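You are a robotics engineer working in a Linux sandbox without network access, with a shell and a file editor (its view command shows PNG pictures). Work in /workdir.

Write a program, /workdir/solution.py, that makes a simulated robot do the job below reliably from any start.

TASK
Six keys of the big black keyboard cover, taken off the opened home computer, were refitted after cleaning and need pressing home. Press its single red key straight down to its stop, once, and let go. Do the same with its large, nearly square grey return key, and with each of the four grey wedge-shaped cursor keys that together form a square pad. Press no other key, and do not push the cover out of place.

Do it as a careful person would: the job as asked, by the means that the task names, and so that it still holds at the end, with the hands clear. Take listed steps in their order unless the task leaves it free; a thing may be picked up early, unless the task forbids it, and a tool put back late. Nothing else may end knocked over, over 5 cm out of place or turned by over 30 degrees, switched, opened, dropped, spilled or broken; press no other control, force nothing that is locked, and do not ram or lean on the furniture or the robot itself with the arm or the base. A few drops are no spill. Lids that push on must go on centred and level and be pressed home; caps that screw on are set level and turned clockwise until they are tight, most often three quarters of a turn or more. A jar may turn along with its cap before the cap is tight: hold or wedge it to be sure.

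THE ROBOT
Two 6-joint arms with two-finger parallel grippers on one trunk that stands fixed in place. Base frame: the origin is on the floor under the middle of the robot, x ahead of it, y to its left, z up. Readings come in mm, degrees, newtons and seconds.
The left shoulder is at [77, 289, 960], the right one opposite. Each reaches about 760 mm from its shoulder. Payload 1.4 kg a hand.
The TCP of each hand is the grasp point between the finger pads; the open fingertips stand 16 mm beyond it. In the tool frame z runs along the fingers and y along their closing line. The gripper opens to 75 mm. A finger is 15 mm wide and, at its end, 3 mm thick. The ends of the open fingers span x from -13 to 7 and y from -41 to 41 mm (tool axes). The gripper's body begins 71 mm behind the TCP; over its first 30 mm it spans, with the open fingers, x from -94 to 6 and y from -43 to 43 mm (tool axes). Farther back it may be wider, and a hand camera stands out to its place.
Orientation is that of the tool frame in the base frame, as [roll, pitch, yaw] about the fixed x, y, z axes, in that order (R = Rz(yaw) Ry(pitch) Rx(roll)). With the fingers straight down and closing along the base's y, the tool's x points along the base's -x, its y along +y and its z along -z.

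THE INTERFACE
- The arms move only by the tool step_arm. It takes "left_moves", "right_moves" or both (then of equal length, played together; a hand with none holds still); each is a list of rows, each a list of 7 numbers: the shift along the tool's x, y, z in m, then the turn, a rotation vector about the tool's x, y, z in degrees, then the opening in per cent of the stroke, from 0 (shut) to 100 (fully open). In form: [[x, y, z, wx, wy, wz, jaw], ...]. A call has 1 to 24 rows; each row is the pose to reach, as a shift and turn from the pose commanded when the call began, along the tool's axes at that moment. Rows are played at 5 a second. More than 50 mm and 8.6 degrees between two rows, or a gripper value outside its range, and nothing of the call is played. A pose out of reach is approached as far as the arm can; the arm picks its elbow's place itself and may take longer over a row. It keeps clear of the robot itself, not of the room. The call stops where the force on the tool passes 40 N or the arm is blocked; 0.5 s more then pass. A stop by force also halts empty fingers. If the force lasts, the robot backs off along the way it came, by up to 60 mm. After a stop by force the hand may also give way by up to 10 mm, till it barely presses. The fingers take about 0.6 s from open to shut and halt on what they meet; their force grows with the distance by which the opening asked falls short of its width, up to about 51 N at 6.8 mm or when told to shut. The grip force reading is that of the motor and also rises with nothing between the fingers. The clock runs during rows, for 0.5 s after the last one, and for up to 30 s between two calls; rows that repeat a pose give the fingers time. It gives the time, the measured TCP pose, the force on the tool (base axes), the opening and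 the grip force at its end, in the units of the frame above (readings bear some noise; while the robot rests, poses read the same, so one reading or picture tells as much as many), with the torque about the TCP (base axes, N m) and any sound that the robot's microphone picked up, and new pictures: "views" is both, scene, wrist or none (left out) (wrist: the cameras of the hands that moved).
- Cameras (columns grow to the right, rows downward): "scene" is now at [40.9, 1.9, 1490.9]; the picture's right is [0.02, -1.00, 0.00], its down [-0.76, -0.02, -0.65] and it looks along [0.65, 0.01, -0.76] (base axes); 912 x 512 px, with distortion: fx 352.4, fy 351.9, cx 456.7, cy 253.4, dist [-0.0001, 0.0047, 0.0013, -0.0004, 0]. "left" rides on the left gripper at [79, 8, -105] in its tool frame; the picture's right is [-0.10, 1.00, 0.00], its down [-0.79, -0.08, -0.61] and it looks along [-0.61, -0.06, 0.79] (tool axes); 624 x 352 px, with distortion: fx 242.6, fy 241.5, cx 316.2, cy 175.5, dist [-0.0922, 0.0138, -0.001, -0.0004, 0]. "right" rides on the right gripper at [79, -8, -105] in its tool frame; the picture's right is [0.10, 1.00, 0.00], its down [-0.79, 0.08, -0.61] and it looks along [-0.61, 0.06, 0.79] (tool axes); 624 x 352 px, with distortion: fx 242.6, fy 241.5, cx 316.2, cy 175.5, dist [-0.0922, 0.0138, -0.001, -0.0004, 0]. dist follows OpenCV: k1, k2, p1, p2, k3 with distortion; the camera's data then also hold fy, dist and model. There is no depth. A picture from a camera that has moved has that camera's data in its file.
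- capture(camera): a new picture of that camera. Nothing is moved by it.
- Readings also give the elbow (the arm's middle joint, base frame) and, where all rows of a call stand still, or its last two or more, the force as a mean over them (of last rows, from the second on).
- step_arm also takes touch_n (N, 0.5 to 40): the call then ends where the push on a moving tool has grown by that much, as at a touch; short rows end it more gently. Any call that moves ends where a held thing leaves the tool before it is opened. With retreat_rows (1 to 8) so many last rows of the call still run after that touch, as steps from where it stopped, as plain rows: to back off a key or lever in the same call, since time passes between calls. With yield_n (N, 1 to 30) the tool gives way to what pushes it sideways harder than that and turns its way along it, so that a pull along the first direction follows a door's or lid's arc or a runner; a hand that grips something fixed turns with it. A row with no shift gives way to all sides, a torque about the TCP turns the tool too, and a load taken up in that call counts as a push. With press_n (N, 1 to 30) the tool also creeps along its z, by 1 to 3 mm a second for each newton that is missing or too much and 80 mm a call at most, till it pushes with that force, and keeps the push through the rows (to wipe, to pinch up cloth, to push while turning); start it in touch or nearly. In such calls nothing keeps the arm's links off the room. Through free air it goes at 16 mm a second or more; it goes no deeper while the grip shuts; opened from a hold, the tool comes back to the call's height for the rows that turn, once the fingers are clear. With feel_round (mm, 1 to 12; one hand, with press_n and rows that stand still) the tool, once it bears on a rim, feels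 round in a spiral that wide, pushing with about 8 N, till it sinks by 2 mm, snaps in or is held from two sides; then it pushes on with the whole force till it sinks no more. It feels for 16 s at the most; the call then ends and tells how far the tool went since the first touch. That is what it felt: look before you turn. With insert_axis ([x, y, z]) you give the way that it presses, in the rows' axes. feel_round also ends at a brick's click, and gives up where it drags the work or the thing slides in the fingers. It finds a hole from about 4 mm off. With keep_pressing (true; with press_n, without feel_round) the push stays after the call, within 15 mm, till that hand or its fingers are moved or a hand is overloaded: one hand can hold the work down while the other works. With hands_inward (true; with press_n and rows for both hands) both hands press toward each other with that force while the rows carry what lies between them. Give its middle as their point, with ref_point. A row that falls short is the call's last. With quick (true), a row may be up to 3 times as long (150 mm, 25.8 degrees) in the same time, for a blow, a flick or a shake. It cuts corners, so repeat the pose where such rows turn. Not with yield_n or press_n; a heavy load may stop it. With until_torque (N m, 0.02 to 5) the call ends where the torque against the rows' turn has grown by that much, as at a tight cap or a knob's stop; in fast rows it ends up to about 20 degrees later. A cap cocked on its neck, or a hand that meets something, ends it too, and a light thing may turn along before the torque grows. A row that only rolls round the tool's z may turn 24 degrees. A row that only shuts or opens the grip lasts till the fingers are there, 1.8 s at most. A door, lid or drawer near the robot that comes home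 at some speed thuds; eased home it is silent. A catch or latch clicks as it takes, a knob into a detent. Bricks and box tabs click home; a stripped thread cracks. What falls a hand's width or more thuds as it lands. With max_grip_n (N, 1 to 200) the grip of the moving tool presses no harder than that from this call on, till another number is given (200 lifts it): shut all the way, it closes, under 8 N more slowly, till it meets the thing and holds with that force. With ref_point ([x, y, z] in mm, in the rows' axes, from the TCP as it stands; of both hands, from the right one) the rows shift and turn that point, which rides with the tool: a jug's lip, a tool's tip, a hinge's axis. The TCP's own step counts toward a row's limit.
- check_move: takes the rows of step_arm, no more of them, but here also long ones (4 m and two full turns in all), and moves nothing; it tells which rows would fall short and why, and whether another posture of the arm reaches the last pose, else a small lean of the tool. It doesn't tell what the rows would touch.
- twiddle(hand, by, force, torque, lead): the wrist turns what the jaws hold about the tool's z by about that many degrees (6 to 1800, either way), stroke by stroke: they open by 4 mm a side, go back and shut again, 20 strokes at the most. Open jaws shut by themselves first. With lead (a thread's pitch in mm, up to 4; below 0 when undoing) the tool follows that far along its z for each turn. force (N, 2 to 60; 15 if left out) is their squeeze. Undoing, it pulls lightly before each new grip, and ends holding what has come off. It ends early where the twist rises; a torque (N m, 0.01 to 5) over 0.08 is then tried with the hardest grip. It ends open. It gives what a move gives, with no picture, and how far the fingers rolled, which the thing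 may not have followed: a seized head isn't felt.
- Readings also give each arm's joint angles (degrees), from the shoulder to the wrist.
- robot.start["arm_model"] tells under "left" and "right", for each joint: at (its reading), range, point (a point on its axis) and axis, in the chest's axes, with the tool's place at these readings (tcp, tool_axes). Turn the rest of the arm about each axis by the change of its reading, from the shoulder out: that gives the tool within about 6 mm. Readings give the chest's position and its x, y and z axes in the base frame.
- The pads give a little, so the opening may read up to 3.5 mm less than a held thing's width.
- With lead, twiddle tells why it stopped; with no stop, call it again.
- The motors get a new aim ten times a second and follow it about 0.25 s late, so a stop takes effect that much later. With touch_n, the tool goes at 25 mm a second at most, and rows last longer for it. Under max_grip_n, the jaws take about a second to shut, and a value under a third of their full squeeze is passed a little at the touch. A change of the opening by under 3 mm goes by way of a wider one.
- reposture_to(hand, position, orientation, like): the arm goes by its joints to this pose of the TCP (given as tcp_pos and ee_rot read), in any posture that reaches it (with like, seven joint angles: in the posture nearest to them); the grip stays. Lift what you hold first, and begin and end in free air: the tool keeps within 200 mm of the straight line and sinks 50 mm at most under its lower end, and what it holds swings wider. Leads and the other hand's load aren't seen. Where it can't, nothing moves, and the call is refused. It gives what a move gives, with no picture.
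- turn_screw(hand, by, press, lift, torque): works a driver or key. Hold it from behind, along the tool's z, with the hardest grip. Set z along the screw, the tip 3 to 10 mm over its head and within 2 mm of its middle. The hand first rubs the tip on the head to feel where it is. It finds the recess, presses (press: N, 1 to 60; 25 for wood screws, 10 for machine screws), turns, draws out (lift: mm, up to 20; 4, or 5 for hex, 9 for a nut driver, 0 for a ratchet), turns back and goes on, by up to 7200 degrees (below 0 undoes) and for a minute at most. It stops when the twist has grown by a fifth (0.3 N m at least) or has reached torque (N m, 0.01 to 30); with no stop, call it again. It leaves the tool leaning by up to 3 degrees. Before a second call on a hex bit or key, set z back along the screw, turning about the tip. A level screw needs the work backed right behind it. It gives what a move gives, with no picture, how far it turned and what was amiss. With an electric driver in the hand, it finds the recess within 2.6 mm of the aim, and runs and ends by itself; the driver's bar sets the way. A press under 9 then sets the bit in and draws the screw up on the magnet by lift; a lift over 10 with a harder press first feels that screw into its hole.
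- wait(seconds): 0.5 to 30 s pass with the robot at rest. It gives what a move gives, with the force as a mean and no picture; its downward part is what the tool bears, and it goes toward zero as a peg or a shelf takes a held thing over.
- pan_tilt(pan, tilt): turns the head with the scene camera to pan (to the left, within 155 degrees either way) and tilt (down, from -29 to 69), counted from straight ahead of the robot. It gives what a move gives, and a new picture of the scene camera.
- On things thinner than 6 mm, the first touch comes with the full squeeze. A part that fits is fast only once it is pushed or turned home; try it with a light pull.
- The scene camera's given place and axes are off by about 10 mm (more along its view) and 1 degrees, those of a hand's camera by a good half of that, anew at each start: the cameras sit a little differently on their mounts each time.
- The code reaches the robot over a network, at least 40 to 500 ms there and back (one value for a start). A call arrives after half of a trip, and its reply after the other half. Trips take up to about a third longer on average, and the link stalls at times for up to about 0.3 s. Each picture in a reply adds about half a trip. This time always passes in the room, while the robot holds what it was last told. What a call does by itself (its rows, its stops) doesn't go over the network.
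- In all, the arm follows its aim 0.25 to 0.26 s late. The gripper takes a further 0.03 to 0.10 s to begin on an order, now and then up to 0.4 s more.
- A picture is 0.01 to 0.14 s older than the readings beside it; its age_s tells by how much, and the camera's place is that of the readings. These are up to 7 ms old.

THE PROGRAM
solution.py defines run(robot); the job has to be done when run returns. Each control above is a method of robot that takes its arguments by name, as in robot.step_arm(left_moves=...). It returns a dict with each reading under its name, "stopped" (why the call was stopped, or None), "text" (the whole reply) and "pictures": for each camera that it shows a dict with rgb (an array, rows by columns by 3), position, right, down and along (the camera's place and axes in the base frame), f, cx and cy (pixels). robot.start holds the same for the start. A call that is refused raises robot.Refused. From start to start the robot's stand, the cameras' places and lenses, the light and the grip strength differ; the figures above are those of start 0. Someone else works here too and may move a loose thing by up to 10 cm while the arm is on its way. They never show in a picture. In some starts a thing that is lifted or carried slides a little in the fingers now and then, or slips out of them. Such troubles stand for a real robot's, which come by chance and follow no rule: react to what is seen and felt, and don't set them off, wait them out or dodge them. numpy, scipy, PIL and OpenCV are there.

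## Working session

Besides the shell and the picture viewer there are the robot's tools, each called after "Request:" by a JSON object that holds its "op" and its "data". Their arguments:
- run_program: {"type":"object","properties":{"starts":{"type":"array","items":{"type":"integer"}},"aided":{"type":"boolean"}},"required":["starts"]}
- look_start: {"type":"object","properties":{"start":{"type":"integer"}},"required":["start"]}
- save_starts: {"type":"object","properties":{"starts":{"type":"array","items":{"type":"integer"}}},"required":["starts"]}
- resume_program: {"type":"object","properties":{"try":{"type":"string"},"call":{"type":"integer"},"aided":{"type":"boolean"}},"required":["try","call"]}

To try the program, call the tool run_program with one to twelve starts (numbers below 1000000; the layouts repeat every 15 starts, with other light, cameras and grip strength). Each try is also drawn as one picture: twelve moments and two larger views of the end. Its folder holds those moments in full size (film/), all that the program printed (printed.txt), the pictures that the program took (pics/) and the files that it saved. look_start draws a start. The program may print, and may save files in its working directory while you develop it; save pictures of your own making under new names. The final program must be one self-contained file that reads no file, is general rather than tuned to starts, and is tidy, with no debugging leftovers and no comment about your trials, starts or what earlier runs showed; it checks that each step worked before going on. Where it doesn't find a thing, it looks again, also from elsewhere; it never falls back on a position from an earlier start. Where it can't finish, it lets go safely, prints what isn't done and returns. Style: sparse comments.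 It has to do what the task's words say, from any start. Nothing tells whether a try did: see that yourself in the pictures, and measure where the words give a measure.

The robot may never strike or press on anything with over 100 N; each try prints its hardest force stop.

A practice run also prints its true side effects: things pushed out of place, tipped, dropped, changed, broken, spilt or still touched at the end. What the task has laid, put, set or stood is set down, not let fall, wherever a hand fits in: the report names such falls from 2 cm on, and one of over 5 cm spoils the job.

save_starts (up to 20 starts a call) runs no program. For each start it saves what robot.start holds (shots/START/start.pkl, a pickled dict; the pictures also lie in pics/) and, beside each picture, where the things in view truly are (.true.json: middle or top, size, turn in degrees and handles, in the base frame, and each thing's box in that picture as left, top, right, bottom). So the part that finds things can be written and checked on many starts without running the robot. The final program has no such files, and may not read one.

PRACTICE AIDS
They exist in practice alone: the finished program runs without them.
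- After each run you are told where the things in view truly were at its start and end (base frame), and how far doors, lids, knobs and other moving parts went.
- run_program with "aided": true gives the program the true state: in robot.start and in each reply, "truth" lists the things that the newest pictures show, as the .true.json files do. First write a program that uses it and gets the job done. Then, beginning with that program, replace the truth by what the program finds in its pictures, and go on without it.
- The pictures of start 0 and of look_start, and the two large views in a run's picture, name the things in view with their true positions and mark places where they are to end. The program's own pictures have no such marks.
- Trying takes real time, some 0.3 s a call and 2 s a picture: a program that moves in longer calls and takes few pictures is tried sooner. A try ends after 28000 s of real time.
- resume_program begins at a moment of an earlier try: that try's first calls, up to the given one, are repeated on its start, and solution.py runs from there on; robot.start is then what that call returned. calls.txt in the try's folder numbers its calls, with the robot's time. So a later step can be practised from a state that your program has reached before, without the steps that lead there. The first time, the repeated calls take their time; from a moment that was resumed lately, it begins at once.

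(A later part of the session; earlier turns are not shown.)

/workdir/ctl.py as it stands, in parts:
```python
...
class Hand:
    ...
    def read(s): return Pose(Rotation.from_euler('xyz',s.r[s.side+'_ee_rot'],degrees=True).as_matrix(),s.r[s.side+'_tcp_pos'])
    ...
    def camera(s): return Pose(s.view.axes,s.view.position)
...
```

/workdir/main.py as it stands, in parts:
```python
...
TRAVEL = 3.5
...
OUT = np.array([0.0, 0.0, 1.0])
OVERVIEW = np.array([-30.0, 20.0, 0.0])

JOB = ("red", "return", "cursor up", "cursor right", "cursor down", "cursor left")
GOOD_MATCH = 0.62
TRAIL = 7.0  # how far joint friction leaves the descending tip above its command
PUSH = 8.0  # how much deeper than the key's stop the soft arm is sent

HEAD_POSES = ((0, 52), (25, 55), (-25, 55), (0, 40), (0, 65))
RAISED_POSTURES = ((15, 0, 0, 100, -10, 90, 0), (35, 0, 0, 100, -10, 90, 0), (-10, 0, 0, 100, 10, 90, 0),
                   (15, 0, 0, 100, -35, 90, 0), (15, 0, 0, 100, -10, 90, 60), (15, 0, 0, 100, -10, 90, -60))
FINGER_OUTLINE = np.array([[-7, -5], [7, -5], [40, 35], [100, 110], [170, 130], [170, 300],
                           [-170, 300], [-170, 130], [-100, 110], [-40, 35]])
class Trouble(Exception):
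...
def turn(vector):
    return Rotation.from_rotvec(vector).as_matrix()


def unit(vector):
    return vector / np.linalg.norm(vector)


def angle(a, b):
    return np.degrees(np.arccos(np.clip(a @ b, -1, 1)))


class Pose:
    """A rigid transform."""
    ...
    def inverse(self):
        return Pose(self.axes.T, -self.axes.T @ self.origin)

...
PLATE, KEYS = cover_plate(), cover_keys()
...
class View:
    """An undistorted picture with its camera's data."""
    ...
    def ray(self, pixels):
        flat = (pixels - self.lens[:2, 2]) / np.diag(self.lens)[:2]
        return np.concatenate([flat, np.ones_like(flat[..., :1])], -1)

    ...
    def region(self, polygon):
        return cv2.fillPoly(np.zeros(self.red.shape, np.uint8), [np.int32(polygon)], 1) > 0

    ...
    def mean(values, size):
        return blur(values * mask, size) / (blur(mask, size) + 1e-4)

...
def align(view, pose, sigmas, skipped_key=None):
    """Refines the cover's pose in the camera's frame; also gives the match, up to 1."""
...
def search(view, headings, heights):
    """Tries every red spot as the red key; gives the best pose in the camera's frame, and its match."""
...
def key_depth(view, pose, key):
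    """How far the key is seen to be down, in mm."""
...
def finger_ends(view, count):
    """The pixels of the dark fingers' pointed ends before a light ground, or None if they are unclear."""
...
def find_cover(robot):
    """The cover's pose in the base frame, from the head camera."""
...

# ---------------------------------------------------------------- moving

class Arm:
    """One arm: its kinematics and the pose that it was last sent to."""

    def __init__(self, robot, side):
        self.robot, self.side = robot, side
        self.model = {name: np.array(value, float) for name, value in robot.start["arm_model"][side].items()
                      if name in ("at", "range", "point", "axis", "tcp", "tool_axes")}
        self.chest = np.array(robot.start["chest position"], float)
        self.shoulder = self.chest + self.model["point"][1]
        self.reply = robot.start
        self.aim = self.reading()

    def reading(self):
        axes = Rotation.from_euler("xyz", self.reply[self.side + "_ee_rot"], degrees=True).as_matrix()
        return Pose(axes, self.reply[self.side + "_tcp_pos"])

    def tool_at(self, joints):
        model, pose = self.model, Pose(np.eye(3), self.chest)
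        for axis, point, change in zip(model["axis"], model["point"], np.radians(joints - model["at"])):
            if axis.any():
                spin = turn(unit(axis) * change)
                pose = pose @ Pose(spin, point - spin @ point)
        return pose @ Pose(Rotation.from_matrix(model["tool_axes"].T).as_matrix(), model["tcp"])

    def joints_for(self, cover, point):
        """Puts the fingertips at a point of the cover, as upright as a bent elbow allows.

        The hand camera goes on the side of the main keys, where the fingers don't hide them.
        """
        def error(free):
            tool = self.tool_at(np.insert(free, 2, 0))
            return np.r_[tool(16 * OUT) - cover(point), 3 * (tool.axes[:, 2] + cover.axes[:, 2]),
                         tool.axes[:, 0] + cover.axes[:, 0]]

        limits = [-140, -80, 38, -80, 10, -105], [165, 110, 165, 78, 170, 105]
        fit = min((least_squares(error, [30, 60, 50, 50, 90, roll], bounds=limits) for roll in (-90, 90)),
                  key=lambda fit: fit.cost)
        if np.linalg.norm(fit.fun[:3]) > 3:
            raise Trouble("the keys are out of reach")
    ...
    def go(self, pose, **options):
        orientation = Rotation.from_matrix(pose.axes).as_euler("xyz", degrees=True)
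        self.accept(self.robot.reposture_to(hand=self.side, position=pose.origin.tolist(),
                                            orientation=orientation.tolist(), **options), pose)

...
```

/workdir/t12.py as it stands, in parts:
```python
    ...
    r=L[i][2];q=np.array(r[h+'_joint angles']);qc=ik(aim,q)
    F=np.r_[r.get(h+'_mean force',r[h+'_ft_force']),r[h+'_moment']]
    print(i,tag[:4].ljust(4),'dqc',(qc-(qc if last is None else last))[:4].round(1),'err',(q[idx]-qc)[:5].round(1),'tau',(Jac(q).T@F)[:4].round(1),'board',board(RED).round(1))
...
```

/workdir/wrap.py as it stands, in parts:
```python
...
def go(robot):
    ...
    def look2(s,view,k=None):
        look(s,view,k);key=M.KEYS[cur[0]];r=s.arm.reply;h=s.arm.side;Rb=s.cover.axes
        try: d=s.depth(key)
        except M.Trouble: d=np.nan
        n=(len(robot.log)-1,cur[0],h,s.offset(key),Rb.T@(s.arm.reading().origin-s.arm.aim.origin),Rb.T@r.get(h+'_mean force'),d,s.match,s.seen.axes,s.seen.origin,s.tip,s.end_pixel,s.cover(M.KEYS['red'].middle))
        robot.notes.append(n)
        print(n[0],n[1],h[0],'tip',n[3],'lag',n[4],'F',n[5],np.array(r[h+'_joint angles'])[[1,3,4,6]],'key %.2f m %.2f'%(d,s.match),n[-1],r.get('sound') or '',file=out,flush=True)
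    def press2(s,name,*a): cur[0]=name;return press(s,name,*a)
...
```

```bash
cd /workdir && cp main.py main_v1.py && python - <<'E'
s=open('main.py').read()
head,_=s.split("# ---------------------------------------------------------------- moving")
head=head.replace('''OVERVIEW = np.array([-30.0, 20.0, 0.0])
''','')
head=head.replace('''TRAIL = 7.0  # how far joint friction leaves the descending tip above its command
PUSH = 8.0  # how much deeper than the key's stop the soft arm is sent

HEAD_POSES = ((0, 52), (25, 55), (-25, 55), (0, 40), (0, 65))
''','''PUSH = 2.2  # N

STIFFNESS = np.array([80, 80, 80, 80, 20, 20, 20])  # N m per radian
SHOULDER = np.eye(7)[1]
STEERING = [1, 4, 5]  # shoulder and wrist: the other joints' friction would swallow small steps

HEAD_POSES = ((0, 52), (25, 55), (-25, 55), (0, 40), (0, 65))
VIEWPOINTS = ((-100, 0, 110), (-170, -30, 150), (-40, -30, 150))
PARKED = (-30, 5, 0, 90, 85, 90, -30)
''')
tail='''# ---------------------------------------------------------------- moving

class Arm:
    """One arm: its kinematics and the joint angles that it was last sent to."""

    def __init__(self, robot, side):
        self.robot, self.side = robot, side
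        self.model = {name: np.array(value, float) for name, value in robot.start["arm_model"][side].items()
                      if name in ("at", "point", "axis", "tcp", "tool_axes")}
        self.chest = np.array(robot.start["chest position"], float)
        self.tip = 16 * OUT
        self.reply = robot.start
        self.command = np.array(self.reply[side + "_joint angles"], float)

    def reading(self):
        axes = Rotation.from_euler("xyz", self.reply[self.side + "_ee_rot"], degrees=True).as_matrix()
        return Pose(axes, self.reply[self.side + "_tcp_pos"])

    def tool_at(self, joints):
        model, pose = self.model, Pose(np.eye(3), self.chest)
        for axis, point, change in zip(model["axis"], model["point"], np.radians(joints - model["at"])):
            if axis.any():
                spin = turn(unit(axis) * change)
                pose = pose @ Pose(spin, point - spin @ point)
        return pose @ Pose(Rotation.from_matrix(model["tool_axes"].T).as_matrix(), model["tcp"])

    def levers(self, joints):
        """The fingertips' way for one degree of each joint."""
        steps = np.diag([0.5, 0.5, 0, 0.5, 0.5, 0.5, 0.5])
        return np.array([self.tool_at(joints + step)(self.tip) - self.tool_at(joints - step)(self.tip) for step in steps])

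    def steered(self, joints, shift):
        """The joint angles that shift the fingertips by so much."""
        goal, joints = self.tool_at(joints)(self.tip) + shift, joints.copy()
        for _ in range(2):
            joints[STEERING] += np.linalg.solve(self.levers(joints)[STEERING].T, goal - self.tool_at(joints)(self.tip))
        return joints

    def loaded(self, joints, force):
        """The command with which the soft joints, held at these angles, exert a force."""
        torques = np.degrees(self.levers(joints) @ force) / 1000
        return joints + np.degrees(torques / STIFFNESS)

    def joints_for(self, cover, point):
        """Puts the fingertips at a point of the cover, as upright as a bent elbow allows.

        The hand camera goes on the side of the main keys, where the fingers don't hide them.
        """
        def error(free):
            tool = self.tool_at(np.insert(free, 2, 0))
            return np.r_[tool(self.tip) - cover(point), 3 * (tool.axes[:, 2] + cover.axes[:, 2]),
                         tool.axes[:, 0] + cover.axes[:, 0]]

        limits = [-140, -80, 34, -80, 10, -105], [165, 110, 165, 72, 170, 105]
        fit = min((least_squares(error, [30, 60, 50, 50, 90, roll], bounds=limits) for roll in (-90, 90)),
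                  key=lambda fit: fit.cost)
        if np.linalg.norm(fit.fun[:3]) > 3:
            raise Trouble("the keys are out of reach")
        return np.insert(fit.x, 2, 0)

    def awkwardness(self, cover):
        try:
            tools = [self.tool_at(self.joints_for(cover, KEYS[name].middle)) for name in JOB]
        except Trouble:
            return np.inf
        return max(angle(-tool.axes[:, 2], cover.axes[:, 2]) + 0.3 * angle(-tool.axes[:, 0], cover.axes[:, 0])
                   for tool in tools)

    def accept(self, reply, command):
        self.reply = reply
        self.command = np.array(reply[self.side + "_joint angles"] if reply["stopped"] else command, float)
        if reply["stopped"]:
            raise Trouble(f"the {self.side} arm was stopped ({reply['stopped']})")

    def take_posture(self, joints):
        pose = self.tool_at(np.array(joints, float))
        orientation = Rotation.from_matrix(pose.axes).as_euler("xyz", degrees=True)
        self.accept(self.robot.reposture_to(hand=self.side, position=pose.origin.tolist(),
                                            orientation=orientation.tolist(), like=list(map(float, joints))), joints)

    def move(self, *goals, pace=12.0, jaw=0, picture=True):
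        """Goes through these joint angles, at pace mm a row, and comes to rest."""
        def step(start, end):
            pose = self.tool_at(start).inverse() @ self.tool_at(end)
            return np.r_[pose.origin / 1000, Rotation.from_matrix(pose.axes).as_rotvec(degrees=True)]

        path = [self.command]
        for goal in goals:
            way = step(path[-1], goal)
            count = max(1000 * np.linalg.norm(way[:3]) / pace, np.linalg.norm(way[3:]) / 4, 1)
            path += list(np.linspace(path[-1], goal, min(int(np.ceil(count)), 22 // len(goals)) + 1)[1:])
        rows = [step(self.command, joints).tolist() + [jaw] for joints in path[1:] + 2 * path[-1:]]
        self.accept(self.robot.step_arm(**{self.side + "_moves": rows}, views="wrist" if picture else "none"), path[-1])
        return View(self.reply["pictures"][self.side]) if picture else None

    def park(self):
        if self.tool_at(self.command).origin[2] < 930:
            self.move(self.command - 12 * SHOULDER, picture=False)
        if not np.array_equal(self.command, PARKED):
            self.take_posture(PARKED)


class Finger:
    """An arm's shut fingertips, steered over the cover by the hand camera."""

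    def __init__(self, arm):
        self.arm = arm
        self.end_pixel = self.tip = None
        self.view = self.cover = self.seen = None

    def calibrate(self):
        """Finds the fingertips in the camera's frame; the gap of the open fingers gives their distance."""
        arm = self.arm
        for joints in RAISED_POSTURES:
            try:
                arm.take_posture(joints)
            except arm.robot.Refused:
                continue
            apart = finger_ends(arm.move(arm.command, jaw=100), 2)
            gap = arm.reply[arm.side + "_gripper_width"] + 3.5
            view = arm.move(arm.command)
            shut = finger_ends(view, 1)
            if apart is None or shut is None or np.linalg.norm(apart.mean(0) - shut[0]) > 3:
                continue
            depth = gap / np.linalg.norm(np.subtract(*view.ray(apart)))
            if 120 < depth < 160:
                mount = arm.reading().inverse() @ view.camera
                arm.tip = mount(view.ray(shut[0]) * depth) - [5.5, 0, 0]
                self.end_pixel, self.tip = shut[0], mount.inverse()(arm.tip)
                return
        raise Trouble("the fingertips could not be made out")

    def look(self, view, skipped_key=None):
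        """Updates the cover's pose, searching afresh if it is not where it was."""
        view.free = ~view.region(FINGER_OUTLINE + self.end_pixel)
        seen, match = align(view, view.camera.inverse() @ self.cover, (4, 3, 3, 2, 2, 1.5, 1, 1, 1), skipped_key)
        if match < GOOD_MATCH:
            heading = np.arctan2(self.cover.axes[1, 0], self.cover.axes[0, 0])
            seen, match = search(view, heading + np.radians(np.arange(-30, 31, 5)),
                                 self.cover(KEYS["red"].middle)[2] + np.arange(-40, 41, 10))
        if match < GOOD_MATCH:
            raise Trouble("the hand camera does not see the keys")
        self.view, self.seen, self.match = view, seen, match
        self.cover = view.camera @ seen

    def offset(self, key):
        """The fingertips' place from the middle of the key's top, in the cover's axes."""
        return self.seen.inverse()(self.tip) - key.middle

    def depth(self, key):
        return key_depth(self.view, self.seen, key)

    def towards(self, key, offset):
        return self.arm.steered(self.arm.command, self.cover.axes @ (offset - self.offset(key)))

    def come_over(self, cover):
        arm = self.arm
        self.cover = cover
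        arm.take_posture(arm.joints_for(cover, VIEWPOINTS[0] + 60 * OUT))
        for point in VIEWPOINTS:
            view = arm.move(arm.joints_for(cover, np.array(point)), pace=20)
            try:
                return self.look(view)
            except Trouble as trouble:
                failure = trouble
        raise failure

    def line_up(self, key):
        """Brings the tips close over the key's middle, from the front so that no joint turns back."""
        arm = self.arm
        for _ in range(4):
            on_key = arm.joints_for(self.cover, key.middle)
            self.look(arm.move(*(arm.steered(on_key, self.cover.axes @ way) for way in ([0, -14, 58], [0, -8, 34]))))
            for goal in ([0, -2, 23], [0, 0, 12], [0, 0, 8]):
                if np.linalg.norm(self.offset(key)[:2]) > 18:
                    break
                self.look(arm.move(self.towards(key, goal), pace=5), key)
                aside, above = np.linalg.norm(self.offset(key)[:2]), self.offset(key)[2]
                if above < 15 and aside < (2 if goal[2] > 8 else 3) or above < 5 and aside < 4.5:
                    return
            self.lift()
        raise Trouble("the fingertips could not be lined up with the key")

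    def push(self, key):
        """Pushes the key until it is seen down and goes no farther; tells whether it is."""
        arm, inward = self.arm, -self.cover.axes[:, 2]
        at_stop = self.towards(key, -TRAVEL * OUT)
        self.look(arm.move(at_stop, arm.loaded(at_stop, PUSH * inward), pace=4), key)
        for _ in range(4):
            height = self.offset(key)[2]
            self.look(arm.move(arm.loaded(arm.command, 0.6 * inward)), key)
            if height - self.offset(key)[2] < 0.4 and self.depth(key) > TRAVEL - 1.2:
                return True
        return False

    def lift(self):
        self.look(self.arm.move(self.arm.command - 6 * SHOULDER, pace=10))

    def press(self, name, pressed):
        key = KEYS[name]
        self.line_up(key)
        pressed[name] = False
        pressed[name] = self.push(key)
        self.lift()
        if self.offset(key)[2] < 5 or self.depth(key) > TRAVEL - 1.2:
            print(f"The {name} key was not seen to come back up.")


def park(robot, arms):
    """Takes the hands clear of the desk and out of the head camera's view."""
    for arm in arms:
        try:
            arm.park()
        except (Trouble, robot.Refused) as trouble:
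            print(f"The {arm.side} arm could not be parked: {trouble}")


def run(robot):
    arms = [Arm(robot, side) for side in ("left", "right")]
    fingers = {arm: Finger(arm) for arm in arms}
    pressed = {}
    park(robot, arms)
    for _ in range(3):
        try:
            cover = find_cover(robot)
            finger = fingers[min(arms, key=lambda arm: arm.awkwardness(cover))]
            if finger.tip is None:
                finger.calibrate()
            finger.come_over(cover)
            for name in JOB:
                if name not in pressed:
                    finger.press(name, pressed)
        except (Trouble, robot.Refused) as trouble:
            print(f"Trouble: {trouble}")
        park(robot, arms)
        if len(pressed) == len(JOB):
            break
    for name in JOB:
        if not pressed.get(name):
            print(f"Not done: the {name} key " + ("was not seen at its stop." if name in pressed else "was not pressed."))
    if all(pressed.get(name) for name in JOB):
        print("All six keys were pressed to their stops and let go.")
'''
open('main.py','w').write(head+tail)
w=open('wrap.py').read()
w=w.replace("s.arm.aim.origin","s.arm.tool_at(s.arm.command).origin").replace("r.get(h+'_mean force')","r.get(h+'_mean force',r[h+'_ft_force'])")
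w=w.replace("np.array(r[h+'_joint angles'])[[1,3,4,6]],","np.array(r[h+'_joint angles'])[[1,3,4,6]],'e',(np.array(r[h+'_joint angles'])-s.arm.command)[[0,1,3,4,5]],")
open('wrap.py','w').write(w)
E
python -c "
import main as M,pickle,types,numpy as np
np.set_printoptions(precision=2,suppress=True,linewidth=200)
L,N=pickle.load(open('runs/010_start0/log.pkl','rb'))
a=M.Arm(types.SimpleNamespace(start=L[0][2]),'right')
print(L[0][2]['arm_model']['right']['range'])
n=N[3];V=M.View(L[n[0]][2]['pictures']['right']);c=V.camera@M.Pose(n[8],n[9])
for k in M.JOB:
  q=a.joints_for(c,M.KEYS[k].middle);print(k,q,a.steered(q,c.axes@[0,-14,58])-q,a.steered(q,c.axes@[0,0,12])-q,a.loaded(q,-2.2*c.axes[:,2])-q)
  print('   ',c.axes.T@(a.tool_at(a.loaded(q,-2.2*c.axes[:,2]))(a.tip)-a.tool_at(q)(a.tip)))
print(a.tool_at(np.array(M.PARKED,float)).origin)
a=M.Arm(types.SimpleNamespace(start=L[0][2]),'left');print(a.tool_at(np.array(M.PARKED,float)).origin)
"
```

```text
[[-148.0, 173.0], [-88.0, 118.0], [0.0, 0.0], [2.0, 175.0], [-88.0, 88.0], [2.0, 178.0], [-118.0, 118.0]]
red [ 22.49  73.69   0.    34.    38.51  89.   104.25] [ 0.   -7.42  0.    0.   11.03  2.41  0.  ] [ 0.   -1.42  0.    0.    1.66  0.13  0.  ] [ 0.02  0.97  0.    0.55  0.68  0.23 -0.1 ]
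    [ -3.4   -9.98 -14.98]
return [20.32 71.6   0.   34.   52.07 87.63 81.82] [ 0.   -6.96  0.    0.    9.72  2.7   0.  ] [ 0.   -1.38  0.    0.    1.48  0.16  0.  ] [ 0.02  0.87  0.    0.45  0.27  0.27 -0.05]
    [ -2.54  -7.56 -10.89]
cursor up [16.54 73.94  0.   34.   40.   87.61 96.97] [ 0.   -7.38  0.    0.   10.83  3.19  0.  ] [ 0.   -1.42  0.    0.    1.66  0.21  0.  ] [ 0.04  0.95  0.    0.53  0.6   0.24 -0.1 ]
    [ -4.14  -9.31 -14.13]
cursor right [13.82 73.74  0.   34.   41.65 86.9  92.1 ] [ 0.   -7.32  0.    0.   10.58  3.54  0.  ] [ 0.   -1.42  0.    0.    1.64  0.24  0.  ] [ 0.05  0.93  0.    0.52  0.55  0.25 -0.09]
    [ -4.35  -8.82 -13.52]
cursor down [14.35 72.75  0.   34.   47.79 86.58 82.3 ] [ 0.   -7.1   0.    0.   10.    3.47  0.  ] [ 0.   -1.39  0.    0.    1.55  0.24  0.  ] [ 0.04  0.89  0.    0.48  0.36  0.26 -0.07]
    [ -3.65  -7.86 -11.7 ]
cursor left [17.11 72.85  0.   34.   46.28 87.23 87.36] [ 0.   -7.15  0.    0.   10.2   3.12  0.  ] [ 0.   -1.4   0.    0.    1.57  0.2   0.  ] [ 0.04  0.9   0.    0.49  0.42  0.26 -0.07]
    [ -3.47  -8.37 -12.26]
[ 269.03 -446.16 1021.2 ]
[ 269.08  446.12 1021.2 ]
```

Request:
{"op": "run_program", "data": {"starts": [0,1,2], "aided": true}}

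```text
start 0: the program ran to its end; ended at 162 s after 49 calls; force stops 0; side effects: none; picture: runs/011_start0/film.png
truly, at the start (base frame, mm): computer second stop key middle [669.0, -13.0, 802.0], slid to -0.0 (shut 0.0, open 4.0); computer return key middle [619.0, -52.0, 790.0], slid to -0.0 (shut 0.0, open 4.0); computer cursor up key middle [685.0, -75.0, 793.0], slid to -0.0 (shut 0.0, open 4.0); computer cursor right key middle [685.0, -106.0, 789.0], slid to -0.0 (shut 0.0, open 4.0); computer cursor down key middle [654.0, -106.0, 785.0], slid to -0.0 (shut 0.0, open 4.0); computer cursor left key middle [654.0, -75.0, 789.0], slid to -0.0 (shut 0.0, open 4.0); computer second shift key middle [415.0, 108.0, 784.0], slid to -0.0 (shut 0.0, open 4.0); computer ctrl key middle [425.0, 125.0, 788.0], slid to -0.0 (shut 0.0, open 4.0); computer tab key middle [438.0, 138.0, 791.0], slid to -0.0 (shut 0.0, open 4.0); computer letter a key middle [443.0, 106.0, 788.0], slid to -0.0 (shut 0.0, open 4.0); computer letter z key middle [437.0, 86.0, 784.0], slid to -0.0 (shut 0.0, open 4.0); computer caps key middle [429.0, 68.0, 780.0], slid to -0.0 (shut 0.0, open 4.0); computer letter q key middle [457.0, 120.0, 791.0], slid to -0.0 (shut 0.0, open 4.0); computer esc key middle [458.0, 145.0, 795.0], slid to -0.0 (shut 0.0, open 4.0); computer letter s key middle [457.0, 93.0, 788.0], slid to -0.0 (shut 0.0, open 4.0); computer letter x key middle [451.0, 73.0, 784.0], slid to -0.0 (shut 0.0, open 4.0)
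truly, at the end (base frame, mm): computer second stop key middle [670.0, -13.0, 802.0], slid to -0.0 (shut 0.0, open 4.0); computer return key middle [620.0, -52.0, 790.0], slid to -0.0 (shut 0.0, open 4.0); computer cursor up key middle [686.0, -74.0, 793.0], slid to -0.0 (shut 0.0, open 4.0); computer cursor right key middle [686.0, -105.0, 789.0], slid to -0.0 (shut 0.0, open 4.0); computer cursor down key middle [656.0, -105.0, 785.0], slid to -0.0 (shut 0.0, open 4.0); computer cursor left key middle [655.0, -74.0, 789.0], slid to -0.0 (shut 0.0, open 4.0); video adapter cover middle [393.0, -421.0, 776.0], turned -37.0 degrees; game cartridge middle [412.0, 411.0, 758.0], turned -93.0 degrees; game cartridge middle [507.0, 413.0, 758.0], turned -92.0 degrees; opened home computer middle [503.0, -340.0, 789.0], turned -37.0 degrees; computer function one key middle [480.0, 173.0, 802.0], slid to -0.0 (shut 0.0, open 4.0); computer tab key middle [438.0, 138.0, 791.0], slid to -0.0 (shut 0.0, open 4.0); computer esc key middle [458.0, 145.0, 795.0], slid to -0.0 (shut 0.0, open 4.0); program cartridge middle [602.0, 406.0, 758.0], turned -88.0 degrees; computer ctrl key middle [425.0, 125.0, 788.0], slid to -0.0 (shut 0.0, open 4.0); computer function two key middle [502.0, 152.0, 802.0], slid to -0.0 (shut 0.0, open 4.0)
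truly, parts that move: computer second stop key slides from 0 (shut) to 4 (open) mm: -0 at the start, -0 to 3.5 on the way, -0 at the end; computer return key slides from 0 (shut) to 4 (open) mm: -0 at the start, -0 to 3.5 on the way, -0 at the end; computer cursor up key slides from 0 (shut) to 4 (open) mm: -0 at the start, -0 to 3.5 on the way, -0 at the end; computer cursor right key slides from 0 (shut) to 4 (open) mm: -0 at the start, -0 to 3.5 on the way, -0 at the end; computer cursor down key slides from 0 (shut) to 4 (open) mm: -0 at the start, -0 to 3.5 on the way, -0 at the end; computer cursor left key slides from 0 (shut) to 4 (open) mm: -0 at the start, -0 to 3.5 on the way, -0 at the end; computer second shift key slides from 0 (shut) to 4 (open) mm: -0 at the start, -0 to -0 on the way, -0 at the end; computer ctrl key slides from 0 (shut) to 4 (open) mm: -0 at the start, -0 to -0 on the way, -0 at the end
right end [319.6 141.2] tip [  1.3 -14.6 136.6] 1
red from [ 0.4  0.7 11.4] to [ 1.3  0.9 -0.8] lag 25 key 1.75 3.75 m 0.82 2 True
return from [ 0.6 -0.6  7.8] to [ 0.5 -0.8 -1.7] lag 22 key 0.5 3.5 m 0.76 2 True
cursor up from [-0.2  0.8 10.5] to [ 1.7  1.9 -1.6] lag 24 key -0.25 3.0 m 0.79 2 True
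cursor right from [-0.   0.7 11.6] to [ 1.5  0.7 -1.6] lag 24 key 0.0 3.25 m 0.83 2 True
cursor down from [ 0.6  0.6 14.1] to [ 0.5 -0.1 -1.7] lag 23 key 0.0 2.75 m 0.84 2 True
cursor left from [ 0.6 -0.3 10.9] to [ 0.8  2.  -1.5] lag 22 key -0.25 2.75 m 0.75 2 True
All six keys were pressed to their stops and let go.

start 1: the program ran to its end; ended at 152 s after 47 calls; force stops 0; side effects: none; picture: runs/011_start1/film.png
truly, at the start (base frame, mm): computer second stop key middle [619.0, 87.0, 802.0], slid to -0.0 (shut 0.0, open 4.0); computer return key middle [569.0, 48.0, 790.0], slid to -0.0 (shut 0.0, open 4.0); computer cursor up key middle [635.0, 25.0, 793.0], slid to -0.0 (shut 0.0, open 4.0); computer cursor right key middle [635.0, -5.0, 789.0], slid to -0.0 (shut 0.0, open 4.0); computer cursor down key middle [605.0, -6.0, 785.0], slid to -0.0 (shut 0.0, open 4.0); computer cursor left key middle [604.0, 25.0, 789.0], slid to -0.0 (shut 0.0, open 4.0); computer second shift key middle [365.0, 208.0, 784.0], slid to -0.0 (shut 0.0, open 4.0); computer caps key middle [379.0, 168.0, 780.0], slid to -0.0 (shut 0.0, open 4.0); computer ctrl key middle [375.0, 225.0, 788.0], slid to -0.0 (shut 0.0, open 4.0); computer letter z key middle [387.0, 187.0, 784.0], slid to -0.0 (shut 0.0, open 4.0); computer letter a key middle [393.0, 207.0, 788.0], slid to -0.0 (shut 0.0, open 4.0); computer letter x key middle [401.0, 173.0, 784.0], slid to -0.0 (shut 0.0, open 4.0); computer code key middle [396.0, 152.0, 780.0], slid to -0.0 (shut 0.0, open 4.0); computer tab key middle [388.0, 238.0, 791.0], slid to -0.0 (shut 0.0, open 4.0); computer letter s key middle [407.0, 193.0, 788.0], slid to -0.0 (shut 0.0, open 4.0); computer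 letter q key middle [407.0, 220.0, 791.0], slid to -0.0 (shut 0.0, open 4.0)
truly, at the end (base frame, mm): computer second stop key middle [620.0, 87.0, 802.0], slid to -0.0 (shut 0.0, open 4.0); computer return key middle [569.0, 48.0, 790.0], slid to -0.0 (shut 0.0, open 4.0); computer cursor up key middle [636.0, 26.0, 793.0], slid to -0.0 (shut 0.0, open 4.0); computer cursor right key middle [636.0, -5.0, 789.0], slid to -0.0 (shut 0.0, open 4.0); computer cursor down key middle [605.0, -5.0, 785.0], slid to -0.0 (shut 0.0, open 4.0); computer cursor left key middle [605.0, 26.0, 789.0], slid to -0.0 (shut 0.0, open 4.0); video adapter cover middle [343.0, -321.0, 776.0], turned -37.0 degrees; game cartridge middle [362.0, 512.0, 758.0], turned -93.0 degrees; computer function one key middle [430.0, 273.0, 802.0], slid to -0.0 (shut 0.0, open 4.0); game cartridge middle [457.0, 514.0, 758.0], turned -92.0 degrees; computer tab key middle [388.0, 238.0, 791.0], slid to -0.0 (shut 0.0, open 4.0); computer esc key middle [408.0, 245.0, 795.0], slid to -0.0 (shut 0.0, open 4.0); computer ctrl key middle [375.0, 225.0, 788.0], slid to -0.0 (shut 0.0, open 4.0); computer function two key middle [452.0, 252.0, 802.0], slid to -0.0 (shut 0.0, open 4.0); computer second shift key middle [365.0, 208.0, 784.0], slid to -0.0 (shut 0.0, open 4.0); computer letter q key middle [407.0, 220.0, 791.0], slid to -0.0 (shut 0.0, open 4.0)
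truly, parts that move: computer second stop key slides from 0 (shut) to 4 (open) mm: -0 at the start, -0 to 3.5 on the way, -0 at the end; computer return key slides from 0 (shut) to 4 (open) mm: -0 at the start, -0 to 3.5 on the way, -0 at the end; computer cursor up key slides from 0 (shut) to 4 (open) mm: -0 at the start, -0 to 3.5 on the way, -0 at the end; computer cursor right key slides from 0 (shut) to 4 (open) mm: -0 at the start, -0 to 3.5 on the way, -0 at the end; computer cursor down key slides from 0 (shut) to 4 (open) mm: -0 at the start, -0 to 3.5 on the way, -0 at the end; computer cursor left key slides from 0 (shut) to 4 (open) mm: -0 at the start, -0 to 3.5 on the way, -0 at the end; computer second shift key slides from 0 (shut) to 4 (open) mm: -0 at the start, -0 to -0 on the way, -0 at the end; computer caps key slides from 0 (shut) to 4 (open) mm: -0 at the start, -0 to -0 on the way, -0 at the end
right end [304.2 160.5] tip [ -7.2  -4.1 138.8] 1
red from [-0.1 -2.   1.7] to [ 0.9  1.6 -1. ] lag 18 key 1.0 3.25 m 0.78 2 True
return from [ 1.1  0.4 10.7] to [ 2.2  2.6 -1.9] lag 17 key 0.25 3.5 m 0.76 2 True
cursor up from [ 0.9  0.4 12.7] to [ 2.4  3.3 -1.7] lag 23 key 0.25 3.0 m 0.77 2 True
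cursor right from [ 1.4 -0.3 11.6] to [ 1.8  1.  -1.9] lag 22 key 0.0 3.5 m 0.80 2 True
cursor down from [ 0.  -1.1 12.4] to [ 1.2  1.  -1.8] lag 21 key -0.25 2.75 m 0.84 2 True
cursor left from [ 0.2 -0.6 12. ] to [-1.   2.5 -1.7] lag 21 key 0.0 2.75 m 0.74 2 True
All six keys were pressed to their stops and let go.

start 2: the program ran to its end; ended at 159 s after 49 calls; force stops 0; side effects: none; picture: runs/011_start2/film.png
truly, at the start (base frame, mm): computer second stop key middle [619.0, 37.0, 802.0], slid to -0.0 (shut 0.0, open 4.0); computer return key middle [569.0, -2.0, 790.0], slid to -0.0 (shut 0.0, open 4.0); computer cursor up key middle [635.0, -25.0, 793.0], slid to -0.0 (shut 0.0, open 4.0); computer cursor right key middle [635.0, -56.0, 789.0], slid to -0.0 (shut 0.0, open 4.0); computer cursor down key middle [604.0, -56.0, 785.0], slid to -0.0 (shut 0.0, open 4.0); computer cursor left key middle [604.0, -25.0, 789.0], slid to -0.0 (shut 0.0, open 4.0); game cartridge middle [362.0, 461.0, 758.0], turned -93.0 degrees; game cartridge middle [457.0, 463.0, 758.0], turned -92.0 degrees; video adapter cover middle [343.0, -371.0, 776.0], turned -37.0 degrees; computer function one key middle [430.0, 223.0, 802.0], slid to -0.0 (shut 0.0, open 4.0); desk mat middle [499.0, -150.0, 751.0], turned -90.0 degrees; computer tab key middle [388.0, 188.0, 791.0], slid to -0.0 (shut 0.0, open 4.0); computer esc key middle [408.0, 195.0, 795.0], slid to -0.0 (shut 0.0, open 4.0); opened home computer middle [453.0, -290.0, 789.0], turned -37.0 degrees; computer ctrl key middle [375.0, 175.0, 788.0], slid to -0.0 (shut 0.0, open 4.0); computer space key middle [459.0, 40.0, 780.0], slid to -0.0 (shut 0.0, open 4.0)
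truly, at the end (base frame, mm): computer second stop key middle [620.0, 37.0, 802.0], slid to -0.0 (shut 0.0, open 4.0); computer return key middle [569.0, -2.0, 790.0], slid to -0.0 (shut 0.0, open 4.0); computer cursor up key middle [636.0, -24.0, 793.0], slid to -0.0 (shut 0.0, open 4.0); computer cursor right key middle [636.0, -55.0, 789.0], slid to -0.0 (shut 0.0, open 4.0); computer cursor down key middle [605.0, -55.0, 785.0], slid to -0.0 (shut 0.0, open 4.0); computer cursor left key middle [605.0, -24.0, 789.0], slid to -0.0 (shut 0.0, open 4.0); video adapter cover middle [343.0, -371.0, 776.0], turned -37.0 degrees; game cartridge middle [362.0, 461.0, 758.0], turned -93.0 degrees; game cartridge middle [457.0, 463.0, 758.0], turned -92.0 degrees; opened home computer middle [453.0, -290.0, 789.0], turned -37.0 degrees; computer function one key middle [430.0, 223.0, 802.0], slid to -0.0 (shut 0.0, open 4.0); computer esc key middle [408.0, 195.0, 795.0], slid to -0.0 (shut 0.0, open 4.0); computer tab key middle [388.0, 188.0, 791.0], slid to -0.0 (shut 0.0, open 4.0); computer ctrl key middle [375.0, 175.0, 788.0], slid to -0.0 (shut 0.0, open 4.0); computer function two key middle [452.0, 202.0, 802.0], slid to -0.0 (shut 0.0, open 4.0); computer letter q key middle [407.0, 170.0, 791.0], slid to -0.0 (shut 0.0, open 4.0)
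truly, parts that move: computer second stop key slides from 0 (shut) to 4 (open) mm: -0 at the start, -0 to 3.5 on the way, -0 at the end; computer return key slides from 0 (shut) to 4 (open) mm: -0 at the start, -0 to 3.5 on the way, -0 at the end; computer cursor up key slides from 0 (shut) to 4 (open) mm: -0 at the start, -0 to 3.5 on the way, -0 at the end; computer cursor right key slides from 0 (shut) to 4 (open) mm: -0 at the start, -0 to 3.5 on the way, -0 at the end; computer cursor down key slides from 0 (shut) to 4 (open) mm: -0 at the start, -0 to 3.5 on the way, -0 at the end; computer cursor left key slides from 0 (shut) to 4 (open) mm: -0 at the start, -0 to 3.5 on the way, -0 at the end; computer function one key slides from 0 (shut) to 4 (open) mm: -0 at the start, -0 to -0 on the way, -0 at the end; computer tab key slides from 0 (shut) to 4 (open) mm: -0 at the start, -0 to -0 on the way, -0 at the end
right end [309.  156.5] tip [ -4.7  -6.7 144. ] 1
red from [1.2 1.  6.7] to [ 1.6  1.9 -1.6] lag 23 key 0.25 3.0 m 0.82 2 True
return from [0.5 0.8 6.3] to [-0.4  0.6 -2.2] lag 14 key 0.5 3.5 m 0.79 3 True
cursor up from [ 1.1  1.1 11.6] to [-0.4 -0.3 -2.4] lag 26 key 0.0 3.0 m 0.79 2 True
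cursor right from [-0.4 -1.8  7.7] to [ 0.   1.  -2.3] lag 20 key 0.0 3.25 m 0.80 2 True
cursor down from [-0.   0.9 14.6] to [-1.5 -1.7 -1.9] lag 22 key -0.25 2.75 m 0.82 2 True
cursor left from [-0.3 -1.5  7.2] to [-0.5 -1.3 -2. ] lag 19 key -0.25 2.5 m 0.74 2 True
All six keys were pressed to their stops and let go.
```

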